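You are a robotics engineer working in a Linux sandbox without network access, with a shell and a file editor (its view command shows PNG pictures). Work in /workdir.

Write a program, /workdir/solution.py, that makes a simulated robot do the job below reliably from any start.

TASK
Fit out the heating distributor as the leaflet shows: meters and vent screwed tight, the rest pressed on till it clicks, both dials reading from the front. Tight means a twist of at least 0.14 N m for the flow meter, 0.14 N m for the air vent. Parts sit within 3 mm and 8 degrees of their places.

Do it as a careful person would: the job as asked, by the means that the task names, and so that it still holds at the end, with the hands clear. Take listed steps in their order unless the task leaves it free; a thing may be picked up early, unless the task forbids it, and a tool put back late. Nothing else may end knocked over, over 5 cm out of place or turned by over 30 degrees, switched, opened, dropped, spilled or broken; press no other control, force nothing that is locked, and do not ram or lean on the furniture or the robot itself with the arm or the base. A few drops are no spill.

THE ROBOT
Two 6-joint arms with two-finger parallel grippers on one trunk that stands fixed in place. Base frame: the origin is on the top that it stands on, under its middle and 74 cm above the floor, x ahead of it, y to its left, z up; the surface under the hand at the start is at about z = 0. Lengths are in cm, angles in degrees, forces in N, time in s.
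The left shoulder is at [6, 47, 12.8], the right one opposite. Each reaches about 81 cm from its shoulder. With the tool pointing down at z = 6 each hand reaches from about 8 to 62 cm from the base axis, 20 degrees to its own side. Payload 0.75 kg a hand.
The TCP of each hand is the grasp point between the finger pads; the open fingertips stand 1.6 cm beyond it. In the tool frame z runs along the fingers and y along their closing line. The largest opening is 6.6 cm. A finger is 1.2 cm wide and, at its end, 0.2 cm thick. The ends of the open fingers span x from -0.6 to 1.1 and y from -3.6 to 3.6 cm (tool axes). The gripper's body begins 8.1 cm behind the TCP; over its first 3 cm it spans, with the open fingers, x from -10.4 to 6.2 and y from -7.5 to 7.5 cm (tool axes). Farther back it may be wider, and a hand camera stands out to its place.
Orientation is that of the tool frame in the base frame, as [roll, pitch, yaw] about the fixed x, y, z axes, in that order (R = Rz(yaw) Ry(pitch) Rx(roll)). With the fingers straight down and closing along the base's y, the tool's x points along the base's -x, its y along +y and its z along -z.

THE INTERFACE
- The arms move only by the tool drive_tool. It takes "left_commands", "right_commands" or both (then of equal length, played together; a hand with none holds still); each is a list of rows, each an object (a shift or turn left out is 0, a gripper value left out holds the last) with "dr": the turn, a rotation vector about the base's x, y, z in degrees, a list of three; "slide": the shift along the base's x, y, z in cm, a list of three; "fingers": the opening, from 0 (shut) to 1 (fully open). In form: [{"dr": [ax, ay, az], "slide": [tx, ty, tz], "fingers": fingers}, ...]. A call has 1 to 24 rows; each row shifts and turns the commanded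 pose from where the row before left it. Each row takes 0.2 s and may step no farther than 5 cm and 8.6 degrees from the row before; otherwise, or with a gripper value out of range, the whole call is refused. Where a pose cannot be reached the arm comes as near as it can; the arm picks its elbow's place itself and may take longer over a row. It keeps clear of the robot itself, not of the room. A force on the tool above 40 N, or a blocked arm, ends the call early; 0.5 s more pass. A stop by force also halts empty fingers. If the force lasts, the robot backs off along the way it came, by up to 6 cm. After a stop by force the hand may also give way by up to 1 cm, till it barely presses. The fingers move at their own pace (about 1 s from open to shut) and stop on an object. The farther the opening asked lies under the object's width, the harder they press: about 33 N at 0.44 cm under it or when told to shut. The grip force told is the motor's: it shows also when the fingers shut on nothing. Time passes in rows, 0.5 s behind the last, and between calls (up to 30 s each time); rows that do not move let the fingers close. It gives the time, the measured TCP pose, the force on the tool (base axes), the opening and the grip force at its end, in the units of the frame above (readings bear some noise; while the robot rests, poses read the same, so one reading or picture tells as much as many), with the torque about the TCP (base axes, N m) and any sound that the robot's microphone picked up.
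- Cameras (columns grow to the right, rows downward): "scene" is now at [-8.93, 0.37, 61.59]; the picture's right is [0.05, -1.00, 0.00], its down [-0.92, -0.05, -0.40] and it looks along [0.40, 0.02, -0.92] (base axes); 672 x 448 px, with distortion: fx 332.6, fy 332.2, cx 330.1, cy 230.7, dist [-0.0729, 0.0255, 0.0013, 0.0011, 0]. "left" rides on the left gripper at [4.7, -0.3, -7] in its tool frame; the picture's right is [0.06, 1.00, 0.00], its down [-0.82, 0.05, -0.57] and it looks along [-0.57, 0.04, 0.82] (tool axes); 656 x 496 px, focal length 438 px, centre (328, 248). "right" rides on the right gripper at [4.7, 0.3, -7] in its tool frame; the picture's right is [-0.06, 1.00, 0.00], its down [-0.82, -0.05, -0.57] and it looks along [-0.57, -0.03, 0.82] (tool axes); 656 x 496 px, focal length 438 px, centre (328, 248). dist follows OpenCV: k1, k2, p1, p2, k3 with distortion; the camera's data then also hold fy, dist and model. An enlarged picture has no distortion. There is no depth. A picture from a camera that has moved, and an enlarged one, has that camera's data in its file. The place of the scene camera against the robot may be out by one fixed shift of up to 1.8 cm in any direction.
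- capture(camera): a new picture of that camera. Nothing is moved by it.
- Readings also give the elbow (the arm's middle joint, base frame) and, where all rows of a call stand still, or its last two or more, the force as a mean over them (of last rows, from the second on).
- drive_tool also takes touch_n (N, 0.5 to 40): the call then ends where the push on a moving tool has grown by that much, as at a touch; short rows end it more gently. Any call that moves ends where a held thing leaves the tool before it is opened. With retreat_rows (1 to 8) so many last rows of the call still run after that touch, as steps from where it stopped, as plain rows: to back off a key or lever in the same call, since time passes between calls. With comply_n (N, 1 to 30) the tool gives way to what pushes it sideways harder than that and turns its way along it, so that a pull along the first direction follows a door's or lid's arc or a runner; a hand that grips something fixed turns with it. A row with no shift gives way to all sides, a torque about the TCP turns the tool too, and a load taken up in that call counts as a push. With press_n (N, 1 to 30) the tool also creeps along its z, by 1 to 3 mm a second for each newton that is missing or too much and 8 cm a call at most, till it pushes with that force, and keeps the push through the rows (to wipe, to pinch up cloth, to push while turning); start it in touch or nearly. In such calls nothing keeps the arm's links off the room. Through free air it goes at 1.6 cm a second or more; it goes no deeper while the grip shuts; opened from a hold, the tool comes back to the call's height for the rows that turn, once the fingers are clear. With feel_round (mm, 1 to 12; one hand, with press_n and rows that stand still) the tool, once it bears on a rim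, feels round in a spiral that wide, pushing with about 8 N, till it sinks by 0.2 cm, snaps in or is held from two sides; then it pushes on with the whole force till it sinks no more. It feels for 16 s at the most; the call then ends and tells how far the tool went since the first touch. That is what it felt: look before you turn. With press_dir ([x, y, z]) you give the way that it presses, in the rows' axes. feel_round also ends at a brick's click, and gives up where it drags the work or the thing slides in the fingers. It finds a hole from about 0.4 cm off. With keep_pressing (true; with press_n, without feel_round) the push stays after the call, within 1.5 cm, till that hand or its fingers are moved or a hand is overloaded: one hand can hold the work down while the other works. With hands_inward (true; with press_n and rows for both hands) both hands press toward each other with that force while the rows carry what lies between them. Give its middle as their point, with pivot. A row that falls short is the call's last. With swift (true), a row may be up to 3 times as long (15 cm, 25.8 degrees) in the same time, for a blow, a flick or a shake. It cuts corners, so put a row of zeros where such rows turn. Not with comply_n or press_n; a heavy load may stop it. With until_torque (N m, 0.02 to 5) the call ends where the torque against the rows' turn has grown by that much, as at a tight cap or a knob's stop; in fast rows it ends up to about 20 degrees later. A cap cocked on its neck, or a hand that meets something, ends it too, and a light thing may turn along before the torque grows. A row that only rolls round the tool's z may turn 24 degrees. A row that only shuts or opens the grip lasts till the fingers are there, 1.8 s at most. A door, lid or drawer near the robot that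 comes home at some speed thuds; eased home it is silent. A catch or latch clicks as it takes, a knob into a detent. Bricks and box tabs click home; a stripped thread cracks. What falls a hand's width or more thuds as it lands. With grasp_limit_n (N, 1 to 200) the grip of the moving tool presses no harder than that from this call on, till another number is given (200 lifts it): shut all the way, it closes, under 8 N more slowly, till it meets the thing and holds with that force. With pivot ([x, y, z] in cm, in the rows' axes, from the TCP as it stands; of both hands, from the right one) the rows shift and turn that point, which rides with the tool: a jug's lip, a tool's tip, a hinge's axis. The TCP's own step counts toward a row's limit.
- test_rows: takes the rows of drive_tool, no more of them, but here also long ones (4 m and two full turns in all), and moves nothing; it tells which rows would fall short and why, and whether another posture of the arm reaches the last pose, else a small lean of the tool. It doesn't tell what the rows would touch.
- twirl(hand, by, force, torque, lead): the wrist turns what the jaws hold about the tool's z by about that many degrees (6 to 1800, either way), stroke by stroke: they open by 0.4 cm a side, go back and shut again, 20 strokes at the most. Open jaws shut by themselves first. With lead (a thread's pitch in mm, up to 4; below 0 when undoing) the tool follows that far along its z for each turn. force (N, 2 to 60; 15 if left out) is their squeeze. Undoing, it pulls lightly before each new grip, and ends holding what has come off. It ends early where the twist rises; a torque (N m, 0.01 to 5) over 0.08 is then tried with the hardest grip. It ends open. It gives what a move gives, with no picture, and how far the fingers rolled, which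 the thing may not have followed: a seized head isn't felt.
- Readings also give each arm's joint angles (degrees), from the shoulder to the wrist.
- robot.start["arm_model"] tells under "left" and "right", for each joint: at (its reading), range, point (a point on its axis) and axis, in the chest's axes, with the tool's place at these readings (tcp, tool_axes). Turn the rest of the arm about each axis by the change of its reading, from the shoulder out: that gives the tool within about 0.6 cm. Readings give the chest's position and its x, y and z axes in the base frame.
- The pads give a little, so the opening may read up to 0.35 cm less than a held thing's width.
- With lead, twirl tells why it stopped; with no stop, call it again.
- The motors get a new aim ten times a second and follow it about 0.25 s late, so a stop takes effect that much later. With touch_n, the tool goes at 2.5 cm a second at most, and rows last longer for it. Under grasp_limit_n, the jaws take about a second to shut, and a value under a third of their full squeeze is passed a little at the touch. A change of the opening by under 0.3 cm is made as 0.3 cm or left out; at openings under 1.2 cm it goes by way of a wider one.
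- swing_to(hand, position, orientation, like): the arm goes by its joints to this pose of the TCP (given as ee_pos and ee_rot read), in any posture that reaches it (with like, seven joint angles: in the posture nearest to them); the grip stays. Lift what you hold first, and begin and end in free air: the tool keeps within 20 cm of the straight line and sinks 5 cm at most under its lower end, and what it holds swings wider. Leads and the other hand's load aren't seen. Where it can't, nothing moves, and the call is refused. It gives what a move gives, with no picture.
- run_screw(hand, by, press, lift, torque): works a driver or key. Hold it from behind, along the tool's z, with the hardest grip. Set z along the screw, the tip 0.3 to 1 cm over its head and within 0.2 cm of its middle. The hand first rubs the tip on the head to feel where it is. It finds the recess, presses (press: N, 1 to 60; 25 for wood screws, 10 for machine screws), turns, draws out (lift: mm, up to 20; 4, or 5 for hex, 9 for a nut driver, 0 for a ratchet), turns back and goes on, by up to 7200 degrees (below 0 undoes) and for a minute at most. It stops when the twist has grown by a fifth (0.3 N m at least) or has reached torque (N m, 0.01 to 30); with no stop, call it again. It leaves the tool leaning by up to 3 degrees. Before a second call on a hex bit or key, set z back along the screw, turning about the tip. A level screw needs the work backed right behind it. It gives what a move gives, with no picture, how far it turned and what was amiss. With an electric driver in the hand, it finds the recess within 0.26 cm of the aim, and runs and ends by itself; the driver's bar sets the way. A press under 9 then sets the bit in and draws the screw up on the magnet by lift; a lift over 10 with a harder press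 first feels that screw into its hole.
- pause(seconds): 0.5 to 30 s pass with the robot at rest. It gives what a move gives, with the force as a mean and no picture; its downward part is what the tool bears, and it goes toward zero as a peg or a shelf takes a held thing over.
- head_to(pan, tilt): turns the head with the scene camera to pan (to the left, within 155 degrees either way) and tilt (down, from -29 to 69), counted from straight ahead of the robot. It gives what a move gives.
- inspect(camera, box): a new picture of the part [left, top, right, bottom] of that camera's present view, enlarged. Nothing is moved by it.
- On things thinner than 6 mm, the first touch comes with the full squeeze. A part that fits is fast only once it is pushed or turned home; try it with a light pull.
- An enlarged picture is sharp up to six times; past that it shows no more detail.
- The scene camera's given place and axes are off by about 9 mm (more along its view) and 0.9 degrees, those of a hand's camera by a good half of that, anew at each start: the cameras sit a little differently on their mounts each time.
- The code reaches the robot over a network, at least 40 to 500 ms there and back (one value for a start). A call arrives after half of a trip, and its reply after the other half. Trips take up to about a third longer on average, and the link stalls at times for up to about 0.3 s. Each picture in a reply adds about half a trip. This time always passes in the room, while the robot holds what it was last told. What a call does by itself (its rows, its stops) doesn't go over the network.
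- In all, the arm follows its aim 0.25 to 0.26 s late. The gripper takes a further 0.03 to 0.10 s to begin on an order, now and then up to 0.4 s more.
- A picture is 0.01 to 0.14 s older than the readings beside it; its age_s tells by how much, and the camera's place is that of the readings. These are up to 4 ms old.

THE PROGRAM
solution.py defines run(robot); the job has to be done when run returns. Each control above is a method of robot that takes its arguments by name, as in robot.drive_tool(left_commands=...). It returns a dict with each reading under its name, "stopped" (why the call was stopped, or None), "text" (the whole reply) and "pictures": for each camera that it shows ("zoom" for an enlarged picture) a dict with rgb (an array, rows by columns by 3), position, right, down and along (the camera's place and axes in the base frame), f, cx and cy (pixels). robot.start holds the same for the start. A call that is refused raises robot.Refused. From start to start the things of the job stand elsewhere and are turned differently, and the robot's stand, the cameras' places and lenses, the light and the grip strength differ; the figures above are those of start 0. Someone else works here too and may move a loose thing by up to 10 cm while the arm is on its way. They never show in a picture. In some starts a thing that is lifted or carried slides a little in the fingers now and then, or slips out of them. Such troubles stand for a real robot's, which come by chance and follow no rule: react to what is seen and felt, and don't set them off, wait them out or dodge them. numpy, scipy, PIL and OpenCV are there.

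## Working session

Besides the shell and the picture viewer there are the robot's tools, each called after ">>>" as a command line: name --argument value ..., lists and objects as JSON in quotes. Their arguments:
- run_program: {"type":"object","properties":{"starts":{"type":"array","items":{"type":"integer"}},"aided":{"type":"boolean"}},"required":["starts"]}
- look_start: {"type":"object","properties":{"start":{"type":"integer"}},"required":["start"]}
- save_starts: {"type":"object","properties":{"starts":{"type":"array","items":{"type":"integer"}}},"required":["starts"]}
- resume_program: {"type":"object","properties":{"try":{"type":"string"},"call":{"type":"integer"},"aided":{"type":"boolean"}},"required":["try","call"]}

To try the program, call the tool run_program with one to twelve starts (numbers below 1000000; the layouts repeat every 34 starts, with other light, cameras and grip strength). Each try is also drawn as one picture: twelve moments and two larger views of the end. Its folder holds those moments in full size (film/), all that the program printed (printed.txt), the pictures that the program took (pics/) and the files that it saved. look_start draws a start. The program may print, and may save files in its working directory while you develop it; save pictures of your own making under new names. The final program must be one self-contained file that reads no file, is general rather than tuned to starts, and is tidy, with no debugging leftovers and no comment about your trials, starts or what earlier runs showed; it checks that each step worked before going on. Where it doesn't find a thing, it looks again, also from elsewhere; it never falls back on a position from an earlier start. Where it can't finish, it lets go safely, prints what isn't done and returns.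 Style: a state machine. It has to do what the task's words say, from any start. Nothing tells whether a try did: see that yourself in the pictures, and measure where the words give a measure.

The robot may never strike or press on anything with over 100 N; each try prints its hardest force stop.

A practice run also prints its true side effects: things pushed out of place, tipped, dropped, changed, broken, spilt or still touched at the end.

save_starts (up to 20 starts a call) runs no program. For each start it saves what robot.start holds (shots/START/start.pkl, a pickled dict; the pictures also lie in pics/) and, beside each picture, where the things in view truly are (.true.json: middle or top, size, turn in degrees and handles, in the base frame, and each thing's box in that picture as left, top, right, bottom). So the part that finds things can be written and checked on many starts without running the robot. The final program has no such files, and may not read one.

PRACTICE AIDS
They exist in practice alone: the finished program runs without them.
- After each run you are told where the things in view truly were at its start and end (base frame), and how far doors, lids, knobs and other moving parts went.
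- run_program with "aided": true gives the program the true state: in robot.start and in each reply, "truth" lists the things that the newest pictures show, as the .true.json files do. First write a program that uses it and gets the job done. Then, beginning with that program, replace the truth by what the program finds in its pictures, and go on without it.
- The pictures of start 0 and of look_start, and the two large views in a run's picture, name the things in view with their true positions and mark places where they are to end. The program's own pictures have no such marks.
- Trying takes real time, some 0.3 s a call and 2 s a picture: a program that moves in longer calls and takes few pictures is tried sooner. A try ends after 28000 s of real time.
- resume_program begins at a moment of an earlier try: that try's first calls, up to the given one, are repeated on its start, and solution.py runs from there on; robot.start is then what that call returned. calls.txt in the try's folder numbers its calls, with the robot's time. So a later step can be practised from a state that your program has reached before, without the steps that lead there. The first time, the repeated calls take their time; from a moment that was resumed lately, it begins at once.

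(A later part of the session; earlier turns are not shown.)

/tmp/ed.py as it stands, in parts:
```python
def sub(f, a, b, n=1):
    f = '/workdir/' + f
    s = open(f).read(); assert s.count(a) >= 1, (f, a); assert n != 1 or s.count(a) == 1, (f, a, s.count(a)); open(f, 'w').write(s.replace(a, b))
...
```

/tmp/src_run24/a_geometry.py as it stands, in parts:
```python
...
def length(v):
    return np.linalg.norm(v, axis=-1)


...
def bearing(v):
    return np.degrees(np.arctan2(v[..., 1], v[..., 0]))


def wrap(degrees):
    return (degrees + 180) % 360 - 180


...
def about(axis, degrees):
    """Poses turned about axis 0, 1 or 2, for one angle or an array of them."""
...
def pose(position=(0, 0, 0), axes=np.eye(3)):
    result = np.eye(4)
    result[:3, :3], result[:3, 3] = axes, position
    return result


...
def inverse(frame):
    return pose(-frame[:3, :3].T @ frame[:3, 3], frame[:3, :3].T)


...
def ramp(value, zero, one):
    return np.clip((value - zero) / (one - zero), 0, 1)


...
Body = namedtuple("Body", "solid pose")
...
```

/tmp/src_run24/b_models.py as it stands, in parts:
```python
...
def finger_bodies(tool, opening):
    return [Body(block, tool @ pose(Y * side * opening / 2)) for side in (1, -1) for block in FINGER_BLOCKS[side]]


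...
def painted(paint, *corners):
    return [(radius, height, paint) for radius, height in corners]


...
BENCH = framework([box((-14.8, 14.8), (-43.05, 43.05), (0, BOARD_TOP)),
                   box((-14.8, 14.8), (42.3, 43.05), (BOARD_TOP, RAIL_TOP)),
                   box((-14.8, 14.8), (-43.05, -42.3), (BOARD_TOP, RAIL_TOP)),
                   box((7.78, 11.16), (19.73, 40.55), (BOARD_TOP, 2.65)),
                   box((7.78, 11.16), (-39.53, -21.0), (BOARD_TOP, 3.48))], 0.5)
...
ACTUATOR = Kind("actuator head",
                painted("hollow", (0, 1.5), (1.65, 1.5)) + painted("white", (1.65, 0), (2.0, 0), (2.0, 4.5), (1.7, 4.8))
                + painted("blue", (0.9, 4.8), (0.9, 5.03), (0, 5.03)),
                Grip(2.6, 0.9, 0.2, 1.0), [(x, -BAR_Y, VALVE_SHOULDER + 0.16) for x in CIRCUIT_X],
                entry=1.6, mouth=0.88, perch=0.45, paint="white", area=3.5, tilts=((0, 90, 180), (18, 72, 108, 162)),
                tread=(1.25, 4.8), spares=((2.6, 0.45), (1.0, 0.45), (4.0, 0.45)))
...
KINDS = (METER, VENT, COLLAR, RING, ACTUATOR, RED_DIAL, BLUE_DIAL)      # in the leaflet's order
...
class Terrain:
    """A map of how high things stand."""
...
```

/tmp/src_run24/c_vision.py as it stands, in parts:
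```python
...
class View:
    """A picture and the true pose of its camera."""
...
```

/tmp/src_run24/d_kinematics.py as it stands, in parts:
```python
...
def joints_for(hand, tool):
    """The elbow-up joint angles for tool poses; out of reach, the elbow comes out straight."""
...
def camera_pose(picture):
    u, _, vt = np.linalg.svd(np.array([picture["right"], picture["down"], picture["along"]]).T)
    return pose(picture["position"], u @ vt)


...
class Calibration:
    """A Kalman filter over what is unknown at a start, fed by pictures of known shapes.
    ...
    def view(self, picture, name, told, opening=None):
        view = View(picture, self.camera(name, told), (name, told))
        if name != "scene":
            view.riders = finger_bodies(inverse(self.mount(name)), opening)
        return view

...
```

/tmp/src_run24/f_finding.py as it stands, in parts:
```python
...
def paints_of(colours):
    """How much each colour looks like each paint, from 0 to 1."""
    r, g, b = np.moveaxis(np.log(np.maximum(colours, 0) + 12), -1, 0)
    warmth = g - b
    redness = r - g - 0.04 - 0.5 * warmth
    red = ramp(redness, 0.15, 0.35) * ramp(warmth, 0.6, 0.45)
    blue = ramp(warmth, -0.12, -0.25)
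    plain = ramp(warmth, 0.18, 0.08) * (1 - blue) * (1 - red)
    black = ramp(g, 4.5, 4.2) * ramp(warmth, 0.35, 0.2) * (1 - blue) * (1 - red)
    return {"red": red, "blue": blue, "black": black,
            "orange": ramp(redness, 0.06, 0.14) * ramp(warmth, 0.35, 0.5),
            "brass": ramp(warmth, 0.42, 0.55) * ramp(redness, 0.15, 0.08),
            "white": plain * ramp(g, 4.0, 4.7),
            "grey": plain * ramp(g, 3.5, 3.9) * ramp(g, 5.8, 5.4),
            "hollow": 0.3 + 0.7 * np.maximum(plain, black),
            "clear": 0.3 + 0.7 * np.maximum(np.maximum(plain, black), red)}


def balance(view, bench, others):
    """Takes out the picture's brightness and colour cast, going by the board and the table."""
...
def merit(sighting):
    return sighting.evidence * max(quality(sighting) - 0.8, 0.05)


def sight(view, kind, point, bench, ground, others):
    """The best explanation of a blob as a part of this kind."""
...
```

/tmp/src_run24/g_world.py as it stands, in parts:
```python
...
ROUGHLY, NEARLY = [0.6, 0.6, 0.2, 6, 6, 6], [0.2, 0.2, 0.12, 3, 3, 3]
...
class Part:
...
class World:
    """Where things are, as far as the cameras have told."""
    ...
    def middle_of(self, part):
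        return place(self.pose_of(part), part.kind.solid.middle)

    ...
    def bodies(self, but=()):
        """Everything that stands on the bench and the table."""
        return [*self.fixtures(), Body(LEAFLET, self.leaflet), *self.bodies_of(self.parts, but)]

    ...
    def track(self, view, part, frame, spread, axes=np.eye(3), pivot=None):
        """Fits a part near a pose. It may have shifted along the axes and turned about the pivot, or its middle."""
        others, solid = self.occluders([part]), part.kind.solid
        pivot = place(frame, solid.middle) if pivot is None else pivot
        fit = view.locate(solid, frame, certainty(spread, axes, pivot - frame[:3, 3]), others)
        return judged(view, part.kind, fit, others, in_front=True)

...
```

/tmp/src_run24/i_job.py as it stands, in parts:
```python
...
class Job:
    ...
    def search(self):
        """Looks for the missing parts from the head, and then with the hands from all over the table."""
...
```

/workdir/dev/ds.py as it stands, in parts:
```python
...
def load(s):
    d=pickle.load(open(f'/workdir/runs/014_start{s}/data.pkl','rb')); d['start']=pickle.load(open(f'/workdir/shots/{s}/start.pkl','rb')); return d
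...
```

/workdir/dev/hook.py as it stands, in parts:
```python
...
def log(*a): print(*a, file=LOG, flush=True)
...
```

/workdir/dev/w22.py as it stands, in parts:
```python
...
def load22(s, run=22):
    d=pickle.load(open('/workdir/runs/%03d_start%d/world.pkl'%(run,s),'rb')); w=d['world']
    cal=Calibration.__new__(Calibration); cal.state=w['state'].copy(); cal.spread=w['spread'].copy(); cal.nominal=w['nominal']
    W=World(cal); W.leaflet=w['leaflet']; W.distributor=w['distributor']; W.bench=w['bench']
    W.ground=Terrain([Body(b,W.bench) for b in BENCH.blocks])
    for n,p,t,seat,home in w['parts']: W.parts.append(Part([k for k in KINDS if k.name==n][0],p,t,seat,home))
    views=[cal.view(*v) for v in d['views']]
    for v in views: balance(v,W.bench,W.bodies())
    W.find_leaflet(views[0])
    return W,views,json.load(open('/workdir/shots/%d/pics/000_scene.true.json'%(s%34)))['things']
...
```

View /tmp/m.png

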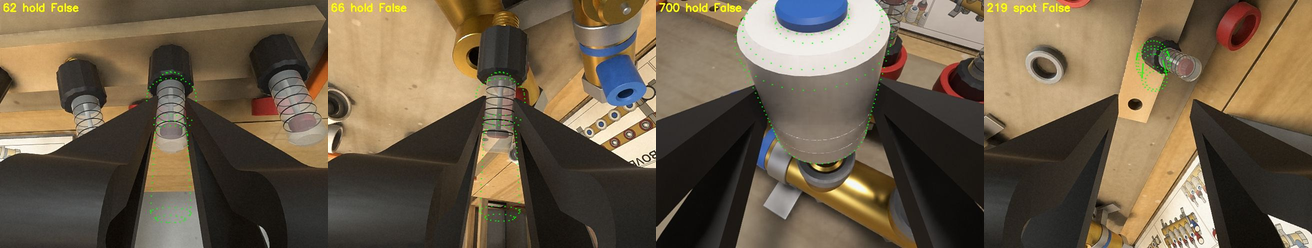

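```bash
cd /workdir && W=150 ./L 24 16 264 276 | grep -vE "^(CHOOSE|TURN)" | sed -E 's/ cpu[0-9]+//; s/ TRUE.*//' | cut -c1-130 | tail -14; echo; n=$(grep -m1 "MISHAP.*press_on_top" runs/024_start11/log.txt | grep -o '#[0-9]*' | cut -c2-); W=150 ./L 24 11 $((n-9)) $((n+4)) | grep -vE "^(CHOOSE|TURN)" | sed -E 's/ cpu[0-9]+//; s/ TRUE.*//' | cut -c1-130 | tail -14
```

```text
 #270 drive_tool stopped in row 5 (right hand) at 40 N 
MISHAP #270 screw stopped in row 5 (right hand) at 40 N 
RECOVER #270 t579 ('flow meter', 1) right sb1.0
 D 0.76 275 [0.06 -0.19 -0.01 0.07 -0.09 -0.53]
 hold #271 True sup 0.64 agr 0.81 shr 0.97 n6 moved [-1.45 -0.01 -0.04] turn 3.2 grip [-1.33 -0.02 0.94] w 1.62
SCREW #274 t584 ('flow meter', 1) right sb1.0

 down #529 [-0.1 0.12 0.25] F [6.1, 6.1, 12.4] T [-0.41, 0.17, 0.07] w 2.94/2
 push -12.0 [-0.14 0.09 0.01 -0.26 -0.33 0.32] F [-3.6, -1.2, 12.5] T [0.22, -0.32, -0.02] w 2.94/2
 push -16.0 [-0.18 0.07 0.03 -0.54 -0.62 0.87] F [-4.8, -1.1, 12.6] T [0.28, -0.45, 0.02] w 2.92/2
 push -20.0 [-0.19 0.07 -0. -0.59 -0.7 1.07] F [3.3, 11.4, 22.8] T [0.01, -0.36, 0.06] w 2.92/2
 push -24.0 [-0.19 0.07 -0.05 -0.99 -1.28 1.29] F [6.7, 16.9, 28.7] T [-0.24, -0.26, 0.15] w 2.92/1
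 #534 drive_tool stopped in row 1 (right hand) at 40 N 
MISHAP #534 press_on_top stopped in row 1 (right hand) at 40 N 
RECOVER #534 t908 ('lock collar', 1) right sb1.0
APPROACH #536 t910 ('lock collar', 0) right sb0.0 at [34.31 -2.57 9.71] tilt 1 cost 7.5 left slant 10 open 4.5 elbow 53
```

```bash
cd /workdir && W=150 ./L 24 16 255 290 | grep -vE "^(CHOOSE|TURN)" | sed -E 's/ cpu[0-9]+//; s/ TRUE.*//' | cut -c1-118 | head -24; echo;  W=150 ./L 24 11 510 560 | grep -E "^[A-Z]|spot|hold|heard|down" | grep -vE "^(CHOOSE|TURN)" | sed -E 's/ cpu[0-9]+//; s/ F \[.*//; s/moved.*tilt ([0-9]+) seat/tilt \1 seat/; s/yaw.* z/z/' | cut -c1-125 | head -26
```

```text
 shut #259 tool moved [0.02 0.06 0.14] F [-2.0, -3.2, -0.3] T [0.37, 0.06, 0.05] w 2.28/15
 sweep 310>280 turned 960 off [-0. -0.01 0.09] F [-11.5, -18.2, -0.2] T [0.25, -0.29, 0.06] w 2.28/15
 sweep 280>250 turned 990 off [-0.01 -0.02 0.1] F [-10.7, -18.0, 0.0] T [0.1, -0.23, 0.08] w 2.28/14
 sweep 250>220 turned 1020 off [-0.01 0.01 0.09] F [1.6, 2.5, 7.1] T [-0.11, 0.34, 0.0] w 2.28/15
 sweep 220>190 turned 1050 off [-0.01 0.01 0.1] F [-11.3, -17.6, -0.6] T [0.25, -0.15, 0.07] w 2.28/15
 sweep 190>160 turned 1080 off [-0.01 0.01 0.1] F [-4.2, -7.9, -0.2] T [-0.04, -0.14, 0.06] w 2.28/15
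 sweep 160>130 turned 1110 off [-0.03 0. 0.09] F [-4.9, -7.9, -0.6] T [0.27, -0.29, 0.15] w 2.29/15
 sweep 130>100 turned 1140 off [-0.05 0.02 0.07] F [10.7, 16.4, 4.3] T [-0.18, 0.06, 0.15] w 2.29/15
 sweep 100>70 turned 1170 off [-0.15 0.08 0.02] F [9.8, 17.1, 0.2] T [-0.08, -0.06, 0.24] w 2.29/15
 sweep 70>58 turned 1200 off [-0.32 0.23 0.05] F [11.4, 20.6, 4.7] T [-0.19, 0.26, 0.16] w 2.28/14
 sweep 58>28 turned 1212 off [-0.35 0.64 0.04] F [12.8, 27.1, 1.2] T [-0.19, 0.45, 0.18] w 2.16/14
 #270 drive_tool stopped in row 5 (right hand) at 40 N 
MISHAP #270 screw stopped in row 5 (right hand) at 40 N 
RECOVER #270 t579 ('flow meter', 1) right sb1.0
 D 0.76 275 [0.06 -0.19 -0.01 0.07 -0.09 -0.53]
 hold #271 True sup 0.64 agr 0.81 shr 0.97 n6 moved [-1.45 -0.01 -0.04] turn 3.2 grip [-1.33 -0.02 0.94] w 1.62
SCREW #274 t584 ('flow meter', 1) right sb1.0
 spot #277 True sup 0.72 agr 0.82 shr 1.00 n1 moved [0.03 -0.04 0.04] 0 tilt 0 seat [0.01 0.02 0.15]
 settle 1 [-0.07 0.01 -0.05]
 shut #281 tool moved [-0.1 0. -0.06] F [7.6, 16.4, 5.7] T [-0.35, 0.15, -0.06] w 2.29/16
 sweep 310>280 turned 1242 off [-0.06 -0.02 0.08] F [-8.0, -12.6, 0.0] T [0.04, 0.09, 0.15] w 2.28/15
 sweep 280>250 turned 1272 off [0.23 -0.08 0.08] F [-7.8, -13.7, -0.9] T [0.26, -0.1, 0.24] w 2.29/16
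 sweep 250>238 turned 1302 off [0.19 -0.13 0.07] F [-11.3, -20.0, -0.2] T [0.24, -0.15, 0.23] w 2.29/16
 spot #287 True sup 0.71 agr 0.82 shr 1.00 n1 moved [-0.13 0.01 0.15] 1 tilt 0 seat [0. 0.03 0.19]

 hold #513 True sup 0.85 agr 0.95 shr 0.92 n6 moved [-0.03 -0.01 -0.27] turn 21.4 grip [0.06 0. 0.95] w 3.15 TRUE [-0. 0.02 -
 down #516 [0.06 0.02 0.06] rel [-0.02 0.06 1.56] [-0.06 0.03]
 down #517 [0.02 0.01 0.14] rel [-0.01 0.02 0.19] [-0.27 0.07]
 hold #518 True sup 0.74 agr 0.96 shr 0.54 n1 moved [-0.02 0.01 0.12] turn 3.3 grip [0.04 0.01 1.07] w 3.15 TRUE [-0.05 0.19 
 spot #521 True sup 0.80 agr 0.95 shr 0.63 n1 tilt 1 seat [0.06 -0.04 0.09] TRUE [-0.07 0.15 -0.12] tilt 0 z [9.1, 1
PRESS_ON_TOP #521 t889 ('lock collar', 1) left sb0.0 at [34.38 -2.58 9.92] tilt 1 cost 4.2 right slant 5 open 4.5 elbow 63
 spot #524 True sup 0.72 agr 0.94 shr 0.62 n1 tilt 1 seat [0.01 -0.02 -0.01] TRUE [-0.09 0.1 0.09] tilt 0 z [9.1, 10
 down #529 [-0.1 0.12 0.25]
MISHAP #534 press_on_top stopped in row 1 (right hand) at 40 N 
RECOVER #534 t908 ('lock collar', 1) right sb1.0
APPROACH #536 t910 ('lock collar', 0) right sb0.0 at [34.31 -2.57 9.71] tilt 1 cost 7.5 left slant 10 open 4.5 elbow 53
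 spot #539 True sup 0.81 agr 0.98 shr 0.62 n1 tilt 1 seat [0.12 0.04 -0.03] TRUE [-0.05 0.22 0.13] tilt 0 z [9.1, 
PICK #539 t920 ('lock collar', 0) left sb0.0 at [34.35 -2.66 9.67] tilt 1 cost 7.2 left slant 10 open 4.5 elbow 53
 spot #541 True sup 0.80 agr 1.00 shr 0.58 n1 tilt 1 seat [0.1 0.03 0.05] TRUE [-0.04 0.2 0.07] tilt 0 z [9.1, 10.4
DRAW_OFF #541 t922 ('lock collar', 0) left sb0.0
 down #546 [-0.05 0.02 -0.52]
 hold #547 True sup 0.74 agr 0.98 shr 0.77 n1 moved [0.09 0.06 -0.16] turn 0.3 grip [0.39 0.01 1.01] w 3.34 TRUE [0.01 0.15 -
 hold #550 True sup 0.70 agr 0.95 shr 1.00 n1 moved [-0.01 0.01 0.01] turn 0.3 grip [0.38 0.01 1.02] w 3.30 TRUE [-0.06 0.17 
CARRY #550 t931 ('lock collar', 0) left sb0.0
 hold #552 True sup 0.70 agr 0.95 shr 1.00 n1 moved [0. -0. -0.] turn 0.1 grip [0.38 0.01 1.02] w 3.30 TRUE [-0.07 0.18 -0.09
PERCH #552 t933 ('lock collar', 0) left sb0.0 at [34.05 2.95 16.99] tilt 0 cost 3.9 left slant 10 open 4.5 elbow 73
 hold #555 True sup 0.75 agr 0.97 shr 0.76 n1 moved [0.01 -0. -0.01] turn 0.2 grip [0.39 0.01 1.01] w 3.30 TRUE [-0.01 0.05 -
 down #559 [0.06 -0.12 0.32] rel [0.13 0.07 1.82] [-0.35 -0.15]
 down #560 [0.01 -0.03 0.44] rel [0.04 0.01 0.49] [-0.44 -0.18]
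```

```bash
cd /workdir && grep -h "^DRAW_OFF" runs/024_start*/log.txt | sed -E "s/.*\('([a-z ]+)', ([0-9]).*/\1 \2/" | sort | uniq -c | tr '\n' ';'; echo; W=150 ./L 24 11 470 512 | grep -E "^(PERCH|PRESS)|heard|down|push" | sed -E 's/ cpu[0-9]+//; s/ T \[.*//' | cut -c1-110 | tail -12;  W=150 ./L 24 11 560 580 | grep -E "^(PERCH|PRESS)|heard|down|push" | sed -E 's/ cpu[0-9]+//; s/ T \[.*//' | cut -c1-110 | head -8
cat > dev/tq.py <<'EOF'
import re,sys,glob,numpy as np
out=[]
for f in sorted(glob.glob('/workdir/runs/%03d_start*/log.txt'%int(sys.argv[1]))):
    T=None
    for l in list(open(f))+['END']:
        if re.match('[A-Z]',l):
            if T: out.append(T)
            T=[] if l.startswith('SCREW') else None
        m=re.search(r'sweep.*turned (\d+) off \[(.*?)\].* T \[.*, (\S+)\]',l)
        if m and T is not None: T.append((int(m[1]),float(m[3]),np.linalg.norm(np.array(m[2].split(),float)[:2])))
print(len(out),'last two',np.percentile([min(T[-1][1],T[-2][1]) for T in out],[0,10,50,90]),np.percentile([T[-1][1] for T in out],[0,10,50,90,100]))
print('turned',np.percentile([T[-1][0] for T in out],[0,10,50,90,100]),'off',np.percentile([max(t[2] for t in T) for T in out],[50,90,97,100]).round(2))
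F=[t[1] for T in out for t in T if t[0]<800]; print('free',np.percentile(F,[1,10,50,90,99,100]), 'off free',np.percentile([t[2] for T in out for t in T if t[0]<800],[50,90,99,100]).round(2))
EOF
python3 dev/tq.py 24
```

```text
      1 actuator head 1;      7 actuator head 3;      2 lock collar 0;
PRESS #479 t843 ('lock collar', 2) right sb0.6
 push -6.0 rel [-0.04 0.08 0.06] [-0.09 -0.2] F [-1.1, -0.8, 10.2]
 push -11.0 rel [-0.02 0.08 0.04] [-0.21 -0.35] F [6.0, 6.8, 19.2]
 #482 drive_tool heard: snap
 push -16.0 rel [-0.01 0.06 -0.06] [-0.33 -0.52] F [2.7, 6.3, 18.1]
PERCH #498 t868 ('lock collar', 1) left sb0.0 at [34.61 -3.02 16.81] tilt 1 cost 5.5 left slant 21 open 4.5 el
 down #506 [0.09 -0.21 0.47] rel [0.23 0.1 1.98] [-0.56 -0.26] F [4.8, -4.6, 12.4]
 down #507 [0.05 -0.37 1.22] rel [0.41 0.07 1.28] [-1.38 -0.35] F [3.0, -2.8, 16.2]
 push -2.0 rel [0.4 0.04 1.25] [-1.26 -0.42] F [0.1, -1.1, 10.6]
 push -4.0 rel [0.37 0.02 1.24] [-1.22 -0.58] F [-1.0, -0.4, 10.4]
 push -7.0 rel [0.35 0.02 1.22] [-0.87 -1.15] F [7.7, -14.9, 19.9]
 push -11.0 rel [0.33 0.02 1.2] [-0.54 -1.72] F [6.3, -15.1, 21.2]
 down #560 [0.01 -0.03 0.44] rel [0.04 0.01 0.49] [-0.44 -0.18] F [1.1, -0.5, 10.9]
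PRESS_ON_TOP #564 t943 ('lock collar', 0) left sb0.0 at [34.31 2.87 9.79] tilt 3 cost 3.6 left slant 5 open 4.
 down #568 [-0.13 0.02 0.44] F [9.3, -15.1, 6.7]
 #569 drive_tool heard: snap
 push -12.0 [-0.14 0.06 0.08 0.19 -0.18 -0.29] F [-3.3, 1.1, 16.1]
61 last two [0.16 0.19 0.23 0.28] [0.18 0.2  0.26 0.32 0.36]
turned [1080. 1080. 1080. 1182. 1310.] off [0.1  0.18 0.25 0.73]
free [-0.02  0.01  0.05  0.09  0.12  0.15] off free [0.04 0.09 0.14 0.18]
```

```bash
cd /workdir/dev && cat > rb.py <<'EOF'
from lib import *
import re
from PIL import Image
BYNAME={k.name:k for k in KINDS}
def undump(f):
    d=pickle.load(open(f,'rb')); v=View({'rgb':d['rgb'],'f':d['f'],'cx':d['c'][0]+0.5,'cy':d['c'][1]+0.5},d['camera'],(d['name'],None)); v.gain=d['gain']
    if d['name']!='scene': v.riders=finger_bodies(inverse(d['mount']),d['opening'])
    W=World(None); W.distributor,W.bench,W.leaflet=d['sites']; W.ground=Terrain([Body(b,W.bench) for b in BENCH.blocks]); part=None
    for n,p,t,seat,home,me in d['parts']:
        W.parts.append(Part(BYNAME[n],p,t,seat,home)); part=W.parts[-1] if me else part
    return W,v,part,d
def rebuild(run,s,n,opening=5.1):
    """view of call n, with the world of the nearest dump"""
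    D='/workdir/runs/%03d_start%d/'%(run,s); f=min(glob.glob(D+'d*.pkl'),key=lambda f:abs(int(f.split('/')[-1][1:5])-n)); W=undump(f)[0]
    txt=open(D+'log.txt').read(); state=np.array(txt[txt.rindex('END #'):].split('[')[1].split(']')[0].split(),float)
    cal=Calibration(pickle.load(open('/workdir/shots/%d/start.pkl'%s,'rb'))); cal.state=state
    pf=[p for p in glob.glob(D+'pics/%03d_*.png'%n) if 'scene' not in p][0]; hand=pf.split('_')[-1][:-4]; j=json.load(open(pf[:-3]+'json')); j['rgb']=np.array(Image.open(pf).convert('RGB'))
    v=cal.view(j,hand,joints_for(hand,camera_pose(j)@inverse(cal.nominal[hand])),opening); balance(v,W.bench,W.bodies()); return W,v
EOF
cat > e1.py <<'EOF'
from ed import *
F='src/f_finding.py'
sub(F,'''            "hollow": 0.3 + 0.7 * np.maximum(plain, black),''','''            "shaded": 0.3 + 0.7 * np.maximum(plain, black) - 2 * ramp(warmth, -0.2, -0.35),''')
F='src/b_models.py'
sub(F,'''painted("hollow", (0, 1.5), (1.65, 1.5)) + painted("white", (1.65, 0), (2.0, 0), (2.0, 4.5), (1.7, 4.8))
                + painted("blue",''','''painted("shaded", (0, 1.5), (1.65, 1.5), (1.65, 0)) + painted("white", (2.0, 0))
                + painted("shaded", (2.0, 4.5), (1.7, 4.8)) + painted("blue",''')
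EOF
cat > q.py <<'EOF'
from rb import *
for n in (744,748,752,756,765):
    W,v=rebuild(24,1,n); W.parts=[p for p in W.parts if length(W.middle_of(p)[:2]-[11,-9.3])>4]
    part=Part(ACTUATOR,None); o=[]
    for flip in (0,180):
        fr=pose((11.1,-9.3,2.0))@about(2,HEAD+flip)@about(1,90)@pose(-ACTUATOR.solid.middle) if 'HEAD' in globals() else None
        if fr is None:
            s=sight(v,ACTUATOR,np.array([11.1,-9.3,2.0]),W.bench,W.ground,W.bodies()); HEAD=bearing(s.pose[:3,2]); fr=s.pose
        s=W.track(v,part,fr,ROUGHLY); o.append('%.2f %.2f m%.1f'%(s.support,s.agreement,merit(s)))
    s=sight(v,ACTUATOR,np.array([11.1,-9.3,2.0]),W.bench,W.ground,W.bodies())
    print(n,o,s and (round(wrap(bearing(s.pose[:3,2])-HEAD)),round(merit(s),1)))
EOF
python3 q.py; python3 e1.py; python3 q.py
```

```text
Traceback (most recent call last):
  File "/workdir/dev/q.py", line 3, in <module>
    W,v=rebuild(24,1,n); W.parts=[p for p in W.parts if length(W.middle_of(p)[:2]-[11,-9.3])>4]
        ~~~~~~~^^^^^^^^
  File "/workdir/dev/rb.py", line 17, in rebuild
    pf=[p for p in glob.glob(D+'pics/%03d_*.png'%n) if 'scene' not in p][0]; hand=pf.split('_')[-1][:-4]; j=json.load(open(pf[:-3]+'json')); j['rgb']=np.array(Image.open(pf).convert('RGB'))
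       ~~~~~~~~~~~~~~~~~~~~~~~~~~~~~~~~~~~~~~~~~~~~~~~~~~~~~~~~~~~~~~~~~^^^
IndexError: list index out of range
Traceback (most recent call last):
  File "/workdir/dev/q.py", line 3, in <module>
    W,v=rebuild(24,1,n); W.parts=[p for p in W.parts if length(W.middle_of(p)[:2]-[11,-9.3])>4]
        ~~~~~~~^^^^^^^^
  File "/workdir/dev/rb.py", line 17, in rebuild
    pf=[p for p in glob.glob(D+'pics/%03d_*.png'%n) if 'scene' not in p][0]; hand=pf.split('_')[-1][:-4]; j=json.load(open(pf[:-3]+'json')); j['rgb']=np.array(Image.open(pf).convert('RGB'))
       ~~~~~~~~~~~~~~~~~~~~~~~~~~~~~~~~~~~~~~~~~~~~~~~~~~~~~~~~~~~~~~~~~^^^
IndexError: list index out of range
```

```bash
cd /workdir && ls && wc -l src/* && cat mk.sh
```

```text
L
S
__pycache__
dev
mk.sh
mont.py
pics
runs
shots
solution.py
src
start0
   277 src/a_geometry.py
   206 src/b_models.py
   199 src/c_vision.py
   191 src/d_kinematics.py
   138 src/e_arm.py
   261 src/f_finding.py
   285 src/g_world.py
   289 src/h_planning.py
   570 src/i_job.py
  2416 total
#!/bin/bash
cd /workdir; cat src/*.py "$@" > solution.py; python3 -m py_compile solution.py
```

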